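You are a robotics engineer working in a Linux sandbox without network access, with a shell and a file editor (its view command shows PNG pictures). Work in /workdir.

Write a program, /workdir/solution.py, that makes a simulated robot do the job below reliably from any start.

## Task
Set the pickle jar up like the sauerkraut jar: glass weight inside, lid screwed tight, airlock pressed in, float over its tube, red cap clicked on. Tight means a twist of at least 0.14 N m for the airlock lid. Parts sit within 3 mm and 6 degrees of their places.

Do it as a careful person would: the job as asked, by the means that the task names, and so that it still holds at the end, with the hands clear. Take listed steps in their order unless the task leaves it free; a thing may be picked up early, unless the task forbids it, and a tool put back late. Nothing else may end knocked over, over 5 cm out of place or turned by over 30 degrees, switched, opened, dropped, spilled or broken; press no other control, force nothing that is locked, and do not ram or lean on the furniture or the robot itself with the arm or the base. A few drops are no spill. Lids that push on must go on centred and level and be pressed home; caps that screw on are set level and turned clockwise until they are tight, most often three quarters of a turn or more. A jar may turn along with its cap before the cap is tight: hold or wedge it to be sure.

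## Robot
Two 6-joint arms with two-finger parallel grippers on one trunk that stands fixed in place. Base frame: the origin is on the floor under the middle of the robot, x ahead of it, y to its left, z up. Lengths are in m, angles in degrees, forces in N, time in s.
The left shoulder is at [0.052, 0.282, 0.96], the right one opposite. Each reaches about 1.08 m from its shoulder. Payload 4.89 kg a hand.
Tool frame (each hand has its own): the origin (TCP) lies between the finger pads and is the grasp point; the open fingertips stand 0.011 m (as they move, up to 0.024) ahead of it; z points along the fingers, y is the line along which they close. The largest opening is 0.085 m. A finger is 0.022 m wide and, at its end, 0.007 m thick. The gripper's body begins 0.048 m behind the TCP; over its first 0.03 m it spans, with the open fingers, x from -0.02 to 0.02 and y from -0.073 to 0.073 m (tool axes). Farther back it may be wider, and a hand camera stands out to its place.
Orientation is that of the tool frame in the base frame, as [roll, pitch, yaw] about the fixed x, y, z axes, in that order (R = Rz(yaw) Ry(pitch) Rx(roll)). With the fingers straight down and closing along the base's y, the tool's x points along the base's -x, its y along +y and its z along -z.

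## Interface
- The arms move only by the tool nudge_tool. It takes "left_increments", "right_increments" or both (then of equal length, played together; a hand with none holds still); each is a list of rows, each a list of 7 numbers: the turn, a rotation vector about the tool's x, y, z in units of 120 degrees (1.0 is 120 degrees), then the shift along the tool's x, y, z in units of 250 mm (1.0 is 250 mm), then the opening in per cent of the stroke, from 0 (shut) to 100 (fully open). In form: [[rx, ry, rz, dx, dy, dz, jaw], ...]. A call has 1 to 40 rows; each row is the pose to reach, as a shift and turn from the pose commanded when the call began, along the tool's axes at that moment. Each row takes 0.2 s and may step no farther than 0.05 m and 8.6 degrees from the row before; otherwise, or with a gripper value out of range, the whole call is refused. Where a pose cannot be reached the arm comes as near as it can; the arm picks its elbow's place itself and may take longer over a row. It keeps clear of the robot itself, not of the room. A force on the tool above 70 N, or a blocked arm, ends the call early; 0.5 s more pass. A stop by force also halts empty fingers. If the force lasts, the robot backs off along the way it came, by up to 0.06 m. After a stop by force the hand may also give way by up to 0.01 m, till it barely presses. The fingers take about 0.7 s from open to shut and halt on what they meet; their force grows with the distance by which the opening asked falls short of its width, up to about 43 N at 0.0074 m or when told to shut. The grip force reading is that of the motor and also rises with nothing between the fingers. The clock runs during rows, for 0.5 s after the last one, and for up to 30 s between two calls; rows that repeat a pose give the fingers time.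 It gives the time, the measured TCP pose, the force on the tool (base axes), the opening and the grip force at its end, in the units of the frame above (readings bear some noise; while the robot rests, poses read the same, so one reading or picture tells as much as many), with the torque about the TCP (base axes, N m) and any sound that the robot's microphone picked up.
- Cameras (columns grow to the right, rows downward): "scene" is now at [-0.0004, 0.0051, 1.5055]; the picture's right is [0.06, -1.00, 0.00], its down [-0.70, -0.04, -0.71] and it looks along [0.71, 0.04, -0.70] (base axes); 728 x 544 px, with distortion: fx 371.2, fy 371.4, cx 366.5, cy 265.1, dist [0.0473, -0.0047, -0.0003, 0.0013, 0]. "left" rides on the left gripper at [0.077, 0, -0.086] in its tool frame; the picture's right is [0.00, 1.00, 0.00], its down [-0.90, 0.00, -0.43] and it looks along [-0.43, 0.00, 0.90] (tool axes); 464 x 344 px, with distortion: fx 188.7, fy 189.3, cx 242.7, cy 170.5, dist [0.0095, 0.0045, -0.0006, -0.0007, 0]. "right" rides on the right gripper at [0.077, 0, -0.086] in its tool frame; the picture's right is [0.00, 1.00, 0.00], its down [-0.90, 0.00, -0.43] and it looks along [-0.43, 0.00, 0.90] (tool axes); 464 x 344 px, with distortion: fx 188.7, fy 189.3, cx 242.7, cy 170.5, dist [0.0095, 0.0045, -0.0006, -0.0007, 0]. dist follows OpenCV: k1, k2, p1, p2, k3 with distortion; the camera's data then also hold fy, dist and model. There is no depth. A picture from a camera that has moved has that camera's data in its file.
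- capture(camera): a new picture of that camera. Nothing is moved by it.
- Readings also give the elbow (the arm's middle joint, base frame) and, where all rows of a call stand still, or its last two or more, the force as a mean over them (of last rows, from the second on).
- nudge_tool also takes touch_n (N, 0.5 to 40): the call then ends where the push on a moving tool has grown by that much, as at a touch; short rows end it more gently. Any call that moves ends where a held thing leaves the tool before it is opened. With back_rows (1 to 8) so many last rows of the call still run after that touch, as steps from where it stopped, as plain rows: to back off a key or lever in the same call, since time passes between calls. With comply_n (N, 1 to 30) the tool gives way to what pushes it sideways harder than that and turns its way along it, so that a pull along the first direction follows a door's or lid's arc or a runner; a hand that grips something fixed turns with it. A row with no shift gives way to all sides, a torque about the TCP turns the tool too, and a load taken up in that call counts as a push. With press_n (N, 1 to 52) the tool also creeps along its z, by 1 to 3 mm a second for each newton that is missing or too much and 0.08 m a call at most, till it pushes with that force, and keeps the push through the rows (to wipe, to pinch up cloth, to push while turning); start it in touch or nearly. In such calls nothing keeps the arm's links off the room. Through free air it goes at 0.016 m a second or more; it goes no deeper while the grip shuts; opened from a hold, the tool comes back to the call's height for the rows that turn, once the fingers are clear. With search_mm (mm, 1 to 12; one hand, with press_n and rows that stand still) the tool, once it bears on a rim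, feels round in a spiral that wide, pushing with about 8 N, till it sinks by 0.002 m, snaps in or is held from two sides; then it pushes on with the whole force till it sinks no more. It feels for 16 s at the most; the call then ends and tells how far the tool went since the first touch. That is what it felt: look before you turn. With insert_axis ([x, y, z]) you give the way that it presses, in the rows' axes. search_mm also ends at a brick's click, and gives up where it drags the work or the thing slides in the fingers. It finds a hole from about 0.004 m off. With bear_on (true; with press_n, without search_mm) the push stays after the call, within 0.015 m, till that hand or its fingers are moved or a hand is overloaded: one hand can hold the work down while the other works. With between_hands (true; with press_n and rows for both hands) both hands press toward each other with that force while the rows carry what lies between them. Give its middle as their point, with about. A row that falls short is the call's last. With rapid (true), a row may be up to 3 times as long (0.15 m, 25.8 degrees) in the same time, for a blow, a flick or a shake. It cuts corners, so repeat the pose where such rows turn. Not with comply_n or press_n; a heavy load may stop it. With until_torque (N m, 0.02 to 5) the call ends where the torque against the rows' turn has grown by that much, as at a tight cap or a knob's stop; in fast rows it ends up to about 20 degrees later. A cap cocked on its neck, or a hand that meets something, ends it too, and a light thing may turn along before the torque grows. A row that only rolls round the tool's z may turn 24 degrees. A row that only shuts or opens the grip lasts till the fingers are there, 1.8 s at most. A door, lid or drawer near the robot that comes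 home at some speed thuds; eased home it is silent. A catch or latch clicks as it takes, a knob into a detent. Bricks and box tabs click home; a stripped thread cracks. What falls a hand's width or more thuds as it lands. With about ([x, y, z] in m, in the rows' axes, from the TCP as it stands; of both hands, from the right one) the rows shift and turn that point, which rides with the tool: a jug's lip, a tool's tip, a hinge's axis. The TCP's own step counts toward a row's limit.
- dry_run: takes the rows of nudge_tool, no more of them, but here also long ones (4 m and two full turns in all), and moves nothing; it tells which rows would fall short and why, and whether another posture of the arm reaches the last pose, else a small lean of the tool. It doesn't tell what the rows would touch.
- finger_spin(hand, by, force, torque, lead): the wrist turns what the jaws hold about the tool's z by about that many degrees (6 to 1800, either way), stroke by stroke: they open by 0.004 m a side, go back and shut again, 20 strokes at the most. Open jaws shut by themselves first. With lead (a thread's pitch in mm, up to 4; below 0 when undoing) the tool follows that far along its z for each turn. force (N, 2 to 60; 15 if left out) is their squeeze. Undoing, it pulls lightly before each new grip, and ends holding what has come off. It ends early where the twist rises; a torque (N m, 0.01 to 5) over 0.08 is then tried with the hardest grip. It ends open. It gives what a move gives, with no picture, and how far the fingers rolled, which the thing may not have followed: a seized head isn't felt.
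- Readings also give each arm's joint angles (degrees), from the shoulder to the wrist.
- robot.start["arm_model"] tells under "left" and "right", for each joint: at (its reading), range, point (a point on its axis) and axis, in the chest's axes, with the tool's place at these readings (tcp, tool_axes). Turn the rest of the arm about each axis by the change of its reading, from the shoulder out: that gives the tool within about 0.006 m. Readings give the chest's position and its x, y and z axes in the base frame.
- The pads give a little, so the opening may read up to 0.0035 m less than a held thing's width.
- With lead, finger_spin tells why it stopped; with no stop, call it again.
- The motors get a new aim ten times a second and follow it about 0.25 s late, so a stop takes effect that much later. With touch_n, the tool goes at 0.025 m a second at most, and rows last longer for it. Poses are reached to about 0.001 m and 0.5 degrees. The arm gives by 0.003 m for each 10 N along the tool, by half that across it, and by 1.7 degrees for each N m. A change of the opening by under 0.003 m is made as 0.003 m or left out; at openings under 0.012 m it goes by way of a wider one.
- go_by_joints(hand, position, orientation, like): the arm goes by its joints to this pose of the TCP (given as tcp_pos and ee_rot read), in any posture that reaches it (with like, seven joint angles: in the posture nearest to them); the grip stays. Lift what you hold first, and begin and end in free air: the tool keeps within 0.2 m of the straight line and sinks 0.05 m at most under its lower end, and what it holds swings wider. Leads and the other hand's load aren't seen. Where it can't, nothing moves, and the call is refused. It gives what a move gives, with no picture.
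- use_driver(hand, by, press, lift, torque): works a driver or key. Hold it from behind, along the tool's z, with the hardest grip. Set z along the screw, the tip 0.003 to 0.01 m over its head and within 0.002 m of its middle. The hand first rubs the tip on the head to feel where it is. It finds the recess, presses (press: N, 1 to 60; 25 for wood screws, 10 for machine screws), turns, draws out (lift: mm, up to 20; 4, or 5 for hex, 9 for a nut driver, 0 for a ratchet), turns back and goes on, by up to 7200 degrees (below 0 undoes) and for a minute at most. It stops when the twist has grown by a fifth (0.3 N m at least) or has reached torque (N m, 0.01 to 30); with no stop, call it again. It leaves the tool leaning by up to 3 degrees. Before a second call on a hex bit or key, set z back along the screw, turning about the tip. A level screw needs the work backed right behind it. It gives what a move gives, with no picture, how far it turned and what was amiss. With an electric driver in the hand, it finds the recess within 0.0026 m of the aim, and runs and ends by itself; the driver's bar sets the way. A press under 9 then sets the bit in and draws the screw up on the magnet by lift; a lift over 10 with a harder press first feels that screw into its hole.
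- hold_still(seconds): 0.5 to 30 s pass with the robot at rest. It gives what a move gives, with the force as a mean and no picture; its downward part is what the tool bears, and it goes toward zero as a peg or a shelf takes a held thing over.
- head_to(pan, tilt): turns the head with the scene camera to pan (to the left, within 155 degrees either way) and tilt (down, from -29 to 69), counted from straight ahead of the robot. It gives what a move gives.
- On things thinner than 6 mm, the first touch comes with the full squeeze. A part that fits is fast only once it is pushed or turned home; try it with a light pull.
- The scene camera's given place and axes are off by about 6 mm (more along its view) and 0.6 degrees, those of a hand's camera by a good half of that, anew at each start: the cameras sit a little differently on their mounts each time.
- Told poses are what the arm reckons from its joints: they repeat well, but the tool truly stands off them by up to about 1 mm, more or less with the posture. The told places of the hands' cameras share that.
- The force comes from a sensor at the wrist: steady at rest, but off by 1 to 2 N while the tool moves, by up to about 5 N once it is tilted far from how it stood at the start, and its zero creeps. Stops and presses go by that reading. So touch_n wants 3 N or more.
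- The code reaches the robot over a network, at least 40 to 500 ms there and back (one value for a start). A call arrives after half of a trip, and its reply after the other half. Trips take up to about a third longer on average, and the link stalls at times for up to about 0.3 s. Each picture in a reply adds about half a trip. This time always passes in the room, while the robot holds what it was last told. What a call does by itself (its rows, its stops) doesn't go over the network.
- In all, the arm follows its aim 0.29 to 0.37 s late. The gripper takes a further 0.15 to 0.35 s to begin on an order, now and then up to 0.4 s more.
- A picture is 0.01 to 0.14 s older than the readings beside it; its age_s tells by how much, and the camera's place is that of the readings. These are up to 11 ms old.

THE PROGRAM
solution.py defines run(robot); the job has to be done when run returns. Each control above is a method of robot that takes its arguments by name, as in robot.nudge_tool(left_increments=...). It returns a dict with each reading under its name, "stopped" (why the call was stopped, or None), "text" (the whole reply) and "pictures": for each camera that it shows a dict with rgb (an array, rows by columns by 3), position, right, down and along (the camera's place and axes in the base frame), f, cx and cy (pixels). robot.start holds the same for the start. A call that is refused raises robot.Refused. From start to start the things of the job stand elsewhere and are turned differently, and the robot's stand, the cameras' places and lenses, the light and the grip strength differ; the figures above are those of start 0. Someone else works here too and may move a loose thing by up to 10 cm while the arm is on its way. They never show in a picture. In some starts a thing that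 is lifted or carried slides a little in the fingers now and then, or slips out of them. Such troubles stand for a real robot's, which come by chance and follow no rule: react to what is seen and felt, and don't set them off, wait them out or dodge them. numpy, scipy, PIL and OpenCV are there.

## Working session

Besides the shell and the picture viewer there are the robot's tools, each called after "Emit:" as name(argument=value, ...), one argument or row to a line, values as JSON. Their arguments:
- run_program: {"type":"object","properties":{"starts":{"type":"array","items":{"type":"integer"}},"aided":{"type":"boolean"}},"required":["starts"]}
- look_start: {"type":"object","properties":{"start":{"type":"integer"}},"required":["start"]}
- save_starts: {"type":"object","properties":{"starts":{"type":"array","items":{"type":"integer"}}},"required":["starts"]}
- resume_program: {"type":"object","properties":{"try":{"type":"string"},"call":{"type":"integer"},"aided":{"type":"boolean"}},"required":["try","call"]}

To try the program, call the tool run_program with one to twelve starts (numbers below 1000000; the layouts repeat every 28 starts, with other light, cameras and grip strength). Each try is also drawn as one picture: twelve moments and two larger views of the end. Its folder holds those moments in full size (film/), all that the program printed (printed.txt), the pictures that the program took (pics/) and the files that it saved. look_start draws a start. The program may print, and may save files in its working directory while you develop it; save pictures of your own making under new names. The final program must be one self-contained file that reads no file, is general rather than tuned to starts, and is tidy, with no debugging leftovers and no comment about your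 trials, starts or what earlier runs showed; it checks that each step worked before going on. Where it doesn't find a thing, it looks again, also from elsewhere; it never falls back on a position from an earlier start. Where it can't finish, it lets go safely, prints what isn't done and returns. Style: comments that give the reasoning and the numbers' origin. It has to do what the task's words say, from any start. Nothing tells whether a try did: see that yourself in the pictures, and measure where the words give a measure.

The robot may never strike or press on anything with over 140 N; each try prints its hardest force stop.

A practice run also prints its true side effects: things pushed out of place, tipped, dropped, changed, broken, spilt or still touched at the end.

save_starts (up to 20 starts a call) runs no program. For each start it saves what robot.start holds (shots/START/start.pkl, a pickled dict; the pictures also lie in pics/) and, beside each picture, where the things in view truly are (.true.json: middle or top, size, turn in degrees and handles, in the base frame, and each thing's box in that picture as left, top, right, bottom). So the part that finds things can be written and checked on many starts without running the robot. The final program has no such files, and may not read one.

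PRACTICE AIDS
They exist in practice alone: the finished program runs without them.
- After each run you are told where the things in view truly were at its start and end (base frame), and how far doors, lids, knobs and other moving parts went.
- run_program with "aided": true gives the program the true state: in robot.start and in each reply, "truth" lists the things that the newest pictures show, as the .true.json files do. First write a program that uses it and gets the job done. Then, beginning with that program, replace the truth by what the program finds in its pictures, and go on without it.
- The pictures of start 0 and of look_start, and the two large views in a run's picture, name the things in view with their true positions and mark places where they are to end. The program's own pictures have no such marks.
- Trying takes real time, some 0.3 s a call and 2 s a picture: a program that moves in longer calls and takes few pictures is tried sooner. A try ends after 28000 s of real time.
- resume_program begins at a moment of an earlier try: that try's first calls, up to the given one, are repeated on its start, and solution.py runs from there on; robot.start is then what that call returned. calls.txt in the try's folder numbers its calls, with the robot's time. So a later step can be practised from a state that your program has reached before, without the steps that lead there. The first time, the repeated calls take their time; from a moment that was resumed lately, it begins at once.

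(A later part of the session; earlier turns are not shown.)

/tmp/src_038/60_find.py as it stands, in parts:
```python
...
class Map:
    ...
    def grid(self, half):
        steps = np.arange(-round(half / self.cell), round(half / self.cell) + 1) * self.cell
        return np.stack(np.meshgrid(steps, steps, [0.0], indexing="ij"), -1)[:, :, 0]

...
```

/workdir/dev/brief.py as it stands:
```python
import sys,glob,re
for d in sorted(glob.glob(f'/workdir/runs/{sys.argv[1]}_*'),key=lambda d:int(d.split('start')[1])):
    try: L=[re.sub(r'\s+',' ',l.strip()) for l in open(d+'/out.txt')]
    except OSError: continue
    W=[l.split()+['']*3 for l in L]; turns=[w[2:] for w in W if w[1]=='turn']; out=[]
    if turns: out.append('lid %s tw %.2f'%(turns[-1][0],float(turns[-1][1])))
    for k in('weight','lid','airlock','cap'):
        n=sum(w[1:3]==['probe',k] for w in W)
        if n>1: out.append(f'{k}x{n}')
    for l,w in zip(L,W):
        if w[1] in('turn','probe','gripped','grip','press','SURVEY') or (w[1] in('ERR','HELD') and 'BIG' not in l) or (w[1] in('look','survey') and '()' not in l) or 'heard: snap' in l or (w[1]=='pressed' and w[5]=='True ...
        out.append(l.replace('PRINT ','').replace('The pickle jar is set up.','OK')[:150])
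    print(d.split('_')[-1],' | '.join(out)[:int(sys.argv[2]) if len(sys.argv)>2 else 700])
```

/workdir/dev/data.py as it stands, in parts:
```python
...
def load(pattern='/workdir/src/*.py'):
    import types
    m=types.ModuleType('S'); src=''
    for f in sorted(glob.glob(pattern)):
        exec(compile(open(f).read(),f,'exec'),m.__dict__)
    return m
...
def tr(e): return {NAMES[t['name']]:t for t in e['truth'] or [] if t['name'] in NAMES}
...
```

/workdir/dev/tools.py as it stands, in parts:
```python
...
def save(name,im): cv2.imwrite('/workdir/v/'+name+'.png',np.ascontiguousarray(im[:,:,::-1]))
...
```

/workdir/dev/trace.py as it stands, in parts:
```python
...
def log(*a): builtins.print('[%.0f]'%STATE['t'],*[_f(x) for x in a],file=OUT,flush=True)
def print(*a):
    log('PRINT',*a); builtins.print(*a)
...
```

```bash
cd /workdir; python3 dev/brief.py 040 620; sed -n '/DROPPED/,/gripped airlock/p' runs/040_start126/out.txt | grep -v "survey\|turn" | cut -c1-150 | head -50
```

```text
start124 [0] FAULTS {'lid': 3} | [84] missed weight (-0.0002869 0.0004495 5.265e-05) | [87] MOVED weight 0.07816 | [158] DROPPED lid (0.73 0.21 0.79) | [163] Setting the lid: the lid left the fingers. | [174] EVENT heard: thud ; stopped in row 13 (left hand): the held thing left the tool; the commanded pose is now the measured one | [218] survey lid () | [289] survey lid () | [289] Setting the lid: the lid can't be found. | [368] survey lid () | [437] survey lid () | [437] Setting the lid: the lid can't be found. | [515] survey lid () | [586] survey lid () | [586] Setting the lid: the lid can't be found. | [667] survey li
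start125 lid 450 tw 0.23 | capx2 | [0] FAULTS {'lid': 16} | [133] DROPPED lid (0.74 0.09 0.93) | [137] Setting the lid: the lid left the fingers. | [287] LAID | [469] LAID | [575] LAID | [577] ERR float (3.6 -1.7) BIG | [644] drop 1 (0.4378 -0.1017) | [672] MOVED cap 0.05242 | [729] OK | [729] END cpu 87
start126 lid 450 tw 0.26 | [0] FAULTS {'lid': 18} | [147] EVENT heard: thud | [147] DROPPED lid (0.87 0.09 0.95) | [152] Setting the lid: the lid left the fingers. | [239] ERR lid (4.6 -0.9) BIG | [244] ERR lid (4.7 -1.2) BIG | [302] Setting the lid: the other hand does not catch the lid. | [320] LAID | [406] ERR lid (5.1 -0.7) BIG | [466] Setting the lid: the other hand does not catch the lid. | [484] LAID | [570] ERR lid (5.7 -0.1) BIG | [570] MOVED lid 0.00929 | [575] ERR lid (5.7 -1.2) BIG | [650] LAID | [875] LAID | [980] EVENT heard: thud, thud ; stopped in row 12 (left hand): the held thing left the tool; the comma
start127 [0] FAULTS {'lid': 10} | [86] missed weight (0.0007196 -0.0005391 0.0001526) | [89] MOVED weight 0.05337 | [170] EVENT heard: thud, thud | [170] DROPPED lid (0.58 0.19 0.94) | [174] Setting the lid: the lid left the fingers. | [220] survey lid () | [286] survey lid () | [286] Setting the lid: the lid can't be found. | [361] survey lid () | [424] survey lid () | [424] Setting the lid: the lid can't be found. | [498] survey lid () | [563] survey lid () | [563] Setting the lid: the lid can't be found. | [640] survey lid () | [709] survey lid () | [709] Setting the lid: the lid can't be found. | [784] survey lid () |
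start128 lid 490 tw 0.26 | capx10 | [0] FAULTS {'lid': 16} | [141] DROPPED lid (0.86 0.15 0.93) | [146] Setting the lid: the lid left the fingers. | [304] LAID | [577] LAID | [644] drop 0 (-0.1826 -0.01142) | [692] HELD cap (1.8 0.8 -2.8) tilt 0 1.924 BIG | [787] OK | [787] END cpu 77
start129 lid 450 tw 0.24 | capx2 | [0] FAULTS {'lid': 23} | [79] missed weight (-0.0004016 0.0005358 0.0005414) | [82] MOVED weight 0.0917 | [117] look jar () | [141] look jar () | [173] EVENT heard: thud | [173] DROPPED lid (0.67 0.31 0.94) | [177] Setting the lid: the lid left the fingers. | [338] LAID | [529] LAID | [659] drop 0 (0.07648 -0.1032) | [700] HELD cap (-0.9 1.3 2.1) tilt 0 11.11 BIG | [756] OK | [756] END cpu 90
start130 lid 480 tw 0.36 | [0] FAULTS {'lid': 17} | [150] missed lid (-0.0009636 -0.0009703 0.005839) | [153] MOVED lid 0.05816 | [187] EVENT heard: thud | [187] DROPPED lid (0.88 0.27 0.94) | [192] Setting the lid: the lid left the fingers. | [486] LAID | [616] drop 0 (-0.1008 -0.275) | [724] OK | [724] END cpu 75
start131 lid 480 tw 0.24 | airlockx4 | [0] FAULTS {'lid': 6} | [132] DROPPED lid (0.67 0.34 0.88) | [136] Setting the lid: the lid left the fingers. | [230] EVENT stopped in row 6 (left hand): the held thing left the tool; the commanded pose is now the measured one | [231] Setting the lid: the lid left the fingers. | [581] drop 0 (-0.002414 0.2975) | [642] OK | [642] END cpu 83
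[147] DROPPED lid (0.87 0.09 0.95)
[152] PRINT Setting the lid: the lid left the fingers.
[206] SURVEY True sauerkraut 0.2 jar 1.4 cap 0.8 float 0.4 block 0.6 airlock 2.2 lid 2.2
[239] look lid (0.5728 0.4596)
[239]   ERR lid (4.6 -0.9) BIG
[244] look lid (0.5861 0.4645)
[244]   ERR lid (4.7 -1.2) BIG
[257] gripped lid left tilt -156 w 0.074
[270] grip lid 0.03173 0.5912 (0.0031 0.0003686 0.009034)
[302] PRINT Setting the lid: the other hand does not catch the lid.
[320] LAID
[370] SURVEY True sauerkraut 0.4 jar 0.8 cap 0.4 float 0.6 block 0.4 airlock 1.8 lid 0.3
[406] look lid (0.556 0.448)
[406]   ERR lid (5.1 -0.7) BIG
[421] gripped lid left tilt -156 w 0.074
[434] grip lid 0.03903 0.529 (0.003392 0.0004484 0.007443)
[466] PRINT Setting the lid: the other hand does not catch the lid.
[484] LAID
[535] SURVEY True sauerkraut 0.4 jar 0.5 cap 0.3 float 0.4 block 0.7 airlock 1.4 lid 4.1
[570] look lid (0.5924 0.4686)
[570]   ERR lid (5.7 -0.1) BIG
[570]   MOVED lid 0.00929
[575] look lid (0.5718 0.4958)
[575]   ERR lid (5.7 -1.2) BIG
[589] gripped lid left tilt -156 w 0.074
[602] grip lid 0.03666 0.6054 (0.006211 0.0002489 -0.00772)
[650] LAID
[652] look lid (0.6564 0.7299)
[652]   ERR lid (0.4 0.3) 
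[670] look lid (0.6665 0.6774)
[670]   ERR lid (-0.2 0.1) 
[685] gripped lid left tilt 12 w 0.074
[696] grip lid 0.6384 0.6401 (-0.0001695 -3.135e-05 6.989e-05)
[696] look jar (0.3541 0.4125)
[696]   ERR jar (-0.4 0.1) 
[696]   HELD lid (0.4 -0 -0.5) tilt 1 0.5707 
[710] probe lid (0 0 0) 0.1168
[716] look jar (0.4607 0.6137)
[716]   ERR jar+ (-0.7 0.5) 
[728] look jar (0.3724 0.6151)
[728]   ERR jar+ (0.1 0.6) 
[743] gripped lid left tilt 0 w 0.074
[790] look jar (0.3597 0.6204)
[790]   ERR jar+ (0.4 -0) 
[805] gripped lid left tilt -0 w 0.074
[847] look airlock (0.4941 0.5298)
[847]   ERR airlock (0.7 1) 
[859] gripped airlock right tilt 90 w 0.035
```

```bash
cd /workdir && python3 - <<'EOF'
import sys; sys.path.insert(0,'/workdir/dev')
from data import *
ims=[]
for s in (124,125,126,127,128,129,130,131):
    L=pickle.load(open(f'runs/040_start{s}/log.pkl','rb')); u=[]
    for e in L:
        t=tr(e).get('lid')
        if t:
            x=(tuple(t['centre']),t['tilt'])
            if not u or u[-1][1:]!=x: u.append((e['tag'].split()[0],*x))
    print(s,u[:7])
    if s==126: ims=[e['pic']['rgb'] for e in L if e['tag'].split()[0] in('239','270','406','434','575','602')]
save('one',grid(ims,3))
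EOF
grep -n "EVENT\|DROPPED" runs/040_start131/out.txt | cut -c1-120; sed -n '/gripped float/,+3p' runs/040_start126/out.txt | cut -c1-150
```

```text
124 [('5', (0.729, 0.208, 0.757), 0), ('178', (0.496, 0.365, 0.017), 0)]
125 [('6', (0.622, -0.062, 0.757), 0), ('148', (0.634, -0.036, 0.757), 180), ('245', (0.648, -0.074, 0.965), 69), ('288', (0.654, -0.089, 0.757), 0), ('315', (0.774, 0.132, 0.903), 0), ('331', (0.773, 0.132, 0.874), 0), ('390', (0.775, 0.133, 0.871), 0)]
126 [('6', (0.796, 0.232, 0.757), 0), ('164', (0.818, 0.101, 0.759), 162), ('270', (0.784, 0.171, 1.045), 103), ('331', (0.818, 0.102, 0.759), 163), ('434', (0.783, 0.171, 1.045), 102), ('496', (0.818, 0.102, 0.759), 166), ('602', (0.784, 0.168, 1.046), 100)]
127 [('6', (0.578, 0.191, 0.757), 0)]
128 [('6', (0.665, 0.128, 0.757), 0), ('157', (0.78, 0.177, 0.757), 180), ('255', (0.693, 0.163, 1.041), 90), ('305', (0.697, 0.182, 0.757), 0), ('340', (0.916, 0.162, 0.903), 0), ('356', (0.917, 0.161, 0.874), 0), ('430', (0.917, 0.161, 0.87), 0)]
129 [('5', (0.653, -0.066, 0.757), 0), ('187', (0.626, 0.263, 0.757), 180), ('288', (0.779, 0.226, 1.046), 73), ('340', (0.775, 0.21, 0.757), 0), ('368', (0.676, 0.33, 0.903), 0), ('385', (0.675, 0.33, 0.874), 0), ('453', (0.675, 0.33, 0.87), 0)]
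130 [('5', (0.759, 0.196, 0.757), 0), ('153', (0.812, 0.171, 0.757), 0), ('204', (0.853, 0.223, 0.757), 0), ('305', (0.895, 0.295, 0.903), 0), ('321', (0.896, 0.294, 0.874), 0), ('399', (0.896, 0.295, 0.87), 0), ('450', (0.896, 0.297, 0.869), 0)]
131 [('5', (0.667, 0.345, 0.757), 0), ('146', (0.675, 0.35, 0.757), 0), ('241', (0.688, 0.385, 0.757), 0), ('330', (0.699, 0.123, 0.898), 0), ('347', (0.697, 0.124, 0.874), 0), ('418', (0.7, 0.121, 0.871), 0), ('458', (0.702, 0.12, 0.869), 0)]
25:[132] DROPPED lid (0.67 0.34 0.88)
39:[230] EVENT stopped in row 6 (left hand): the held thing left the tool; the commanded pose is now the measured one
88:[518] EVENT heard: snap
112:[634] EVENT heard: snap
[975] gripped float left tilt 24 w 0.023
[980] EVENT heard: thud, thud ; stopped in row 12 (left hand): the held thing left the tool; the commanded pose is now the measured one
[982] EVENT heard: thud
[982] PRINT Setting the float: the float left the fingers.
```

View /workdir/v/one.png

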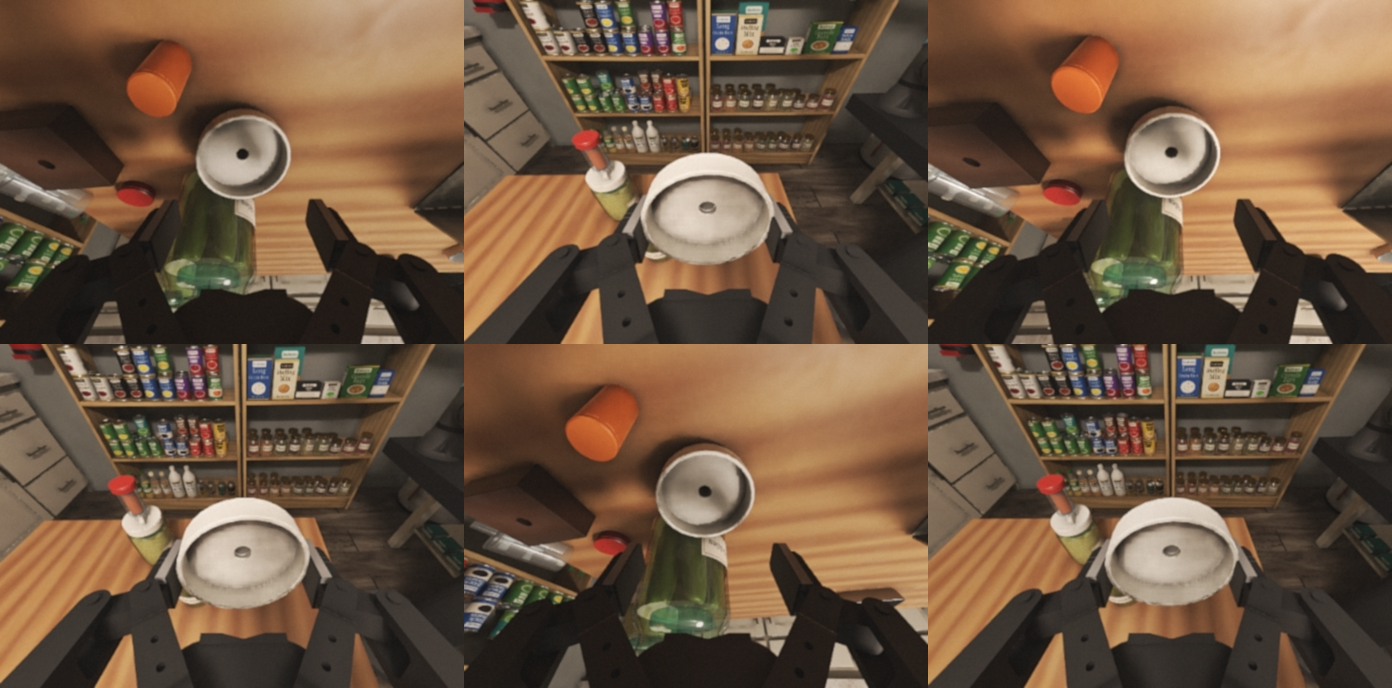

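```bash
cd /workdir && for d in runs/0{29,32,36,38,40}_*; do awk -v d=${d#runs/} '/grip cap/{g=$4" "$5} /ERR jar/{e=$4" "$5} /HELD cap/{if(!n++) h=$4" "$5" "$6" tilt "$8" "$9" | fit "g" | jar "e} /probe cap/{p++} END{if(h) print d,"probes",p,h}' $d/out.txt; done
```

```text
029_start88 probes 1 (-0.3 0.5 -0.2) tilt 0 0.4005 | fit 0.8338 0.8427 | jar (-1.2 0.2)
029_start89 probes 4 (-0.2 -0.1 -0) tilt 0 0.7727 | fit 0.8134 0.8431 | jar (-1.1 -0.2)
029_start90 probes 112 (-0.4 -0.8 -0.6) tilt 0 0.6599 | fit 0.7914 0.8003 | jar (0 -0.6)
029_start91 probes 38 (-0.2 0 0.3) tilt 0 0.6515 | fit 0.8557 0.8699 | jar (-0.5 0.7)
029_start92 probes 1 (0.1 0.5 -0.4) tilt 0 0.4042 | fit 0.813 0.836 | jar (-0.7 0.8)
029_start93 probes 4 (1 0.4 -0.5) tilt 1 0.6171 | fit 0.7172 0.7383 | jar (-0.6 0.7)
029_start94 probes 75 (0.3 0.6 -0.3) tilt 0 0.208 | fit 0.7299 0.734 | jar (-1.1 1)
029_start95 probes 4 (-1.5 -0.2 -0.8) tilt 0 0.3138 | fit 0.7528 0.7389 | jar (-2.6 0.1)
029_start96 probes 1 (0.8 -0.8 -0.1) tilt 0 0.4326 | fit 0.8744 0.8877 | jar (0.8 -0.8)
029_start97 probes 4 (-1.2 -0.1 -0) tilt 0 0.3029 | fit 0.8178 0.8417 | jar (-2 -1.1)
029_start98 probes 1 (-0.2 0.4 0.2) tilt 1 0.2497 | fit 0.8478 0.8615 | jar (-0.6 0.2)
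029_start99 probes 26 (-0.1 -0 -0.5) tilt 0 0.3059 | fit 0.7531 0.7551 | jar (-3.5 -0.3)
032_start100 probes 1 (-0.8 0.4 -0.3) tilt 1 0.6308 | fit 0.7758 0.7968 | jar (-0.5 0.9)
032_start101 probes 1 (0.9 0.3 0.1) tilt 1 3.37 | fit 0.7721 0.884 | jar (-0.1 -0.5)
032_start104 probes 2 (-1 1.1 -0.3) tilt 0 0.7707 | fit 0.6871 0.7181 | jar (-1.2 0.4)
032_start105 probes 1 (1 -0.3 0.2) tilt 1 0.5162 | fit 0.8107 0.8141 | jar (0.6 -1.4)
032_start108 probes 2 (-0.5 -0 -0.3) tilt 0 0.2166 | fit 0.919 0.9303 | jar (-0.6 -0)
032_start109 probes 3 (-0.5 -0.9 1.5) tilt 1 1.806 | fit 0.8398 0.8879 | jar (0.8 0.4)
032_start110 probes 1 (-0.3 -0.1 -0.1) tilt 0 0.3221 | fit 0.7787 0.7913 | jar (-0.2 0.3)
032_start111 probes 2 (0.1 -0.4 -0.4) tilt 0 0.2682 | fit 0.7277 0.7328 | jar (0.8 0)
036_start113 probes 1 (0.7 -1.5 0.4) tilt 0 0.2735 | fit 0.7845 0.8133 | jar (0.2 -1.1)
036_start114 probes 1 (-0 0.2 0.5) tilt 0 0.3988 | fit 0.8367 0.8727 | jar (0.1 -0.1)
036_start115 probes 5 (-2.9 0.5 1.4) tilt 0 3.183 | fit 0.6748 0.7171 | jar (-1.5 -0.2)
036_start116 probes 36 (-1.7 0.5 -0.5) tilt 0 0.348 | fit 0.858 0.8666 | jar (-2.1 0.8)
036_start117 probes 4 (0.7 -0.3 -0.6) tilt 0 0.5205 | fit 0.7696 0.7855 | jar (-0.6 0)
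038_start116 probes 2 (-1.7 -0.2 -0.4) tilt 0 0.4875 | fit 0.8522 0.8574 | jar (-1.5 1.4)
038_start118 probes 1 (-0.5 -0.4 0.3) tilt 0 0.3423 | fit 0.786 0.7908 | jar (-0.3 -0.7)
038_start119 probes 1 (-0.3 -1.1 -0.5) tilt 0 0.1725 | fit 0.8231 0.8401 | jar (-0.2 -0.9)
038_start120 probes 18 (0.6 -0.1 -0.2) tilt 0 0.8743 | fit 0.778 0.8 | jar (0.3 -0.3)
038_start121 probes 13 (-0.8 0.3 3.4) tilt 0 3.021 | fit 0.7011 0.7537 | jar (-0.3 0.3)
038_start122 probes 5 (0 -0.3 -0.1) tilt 0 0.6622 | fit 0.7248 0.7539 | jar (-0.8 -0.3)
038_start123 probes 2 (0.2 0.7 -0.4) tilt 0 0.3221 | fit 0.7185 0.7217 | jar (1 1.4)
040_start125 probes 2 (1.1 -0.5 0.1) tilt 0 0.3933 | fit 0.8515 0.867 | jar (1.4 -1.6)
040_start128 probes 10 (1.8 0.8 -2.8) tilt 0 1.924 | fit 0.6947 0.7645 | jar (0.4 0.9)
040_start129 probes 2 (-0.9 1.3 2.1) tilt 0 11.11 | fit 0.7178 0.7977 | jar (-0.1 1.3)
040_start130 probes 1 (0.1 -0.2 0.1) tilt 0 0.7715 | fit 0.6745 0.6995 | jar (-0.3 -0.6)
040_start131 probes 1 (-0 0.2 -0.7) tilt 0 0.3648 | fit 0.7773 0.7953 | jar (0 0.4)
```

```bash
cd /workdir && cat dev/t_slide.py
```

```text
import sys; sys.path.insert(0,'/workdir/dev')
from data import *
S=load(); rows=[]
for name,L in logs(sys.argv[1]):
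    for a,b in zip(L,L[1:]):
        if b['held'] and not a['held'] and a['cam']==b['cam']:
            k=b['held'][0]; Ta,Tb=tr(a),tr(b)
            if k not in Ta or k not in Tb: continue
            pa,Ra,_=a['poses'][a['cam']]; pb,Rb,_=b['poses'][b['cam']]; h=S.Thing(*b['held'])
            # true middle in the tool frame now, less the belief
            d=Rb.T@(np.array(Tb[k]['centre'])-pb)-h.middle
            rows.append((name,k,(d*1e3).round(1),Tb[k]['tilt'],round(S.tilt_for(h))))
for k in S.SEATS:
    D=np.array([r[2] for r in rows if r[1]==k]); print(k,len(D),'mean',D.mean(0).round(2),'sd',D.std(0).round(2))
    for r in rows:
        if r[1]==k and (np.linalg.norm(r[2])>2.2 or r[3]>1): print('   ',*r)
```

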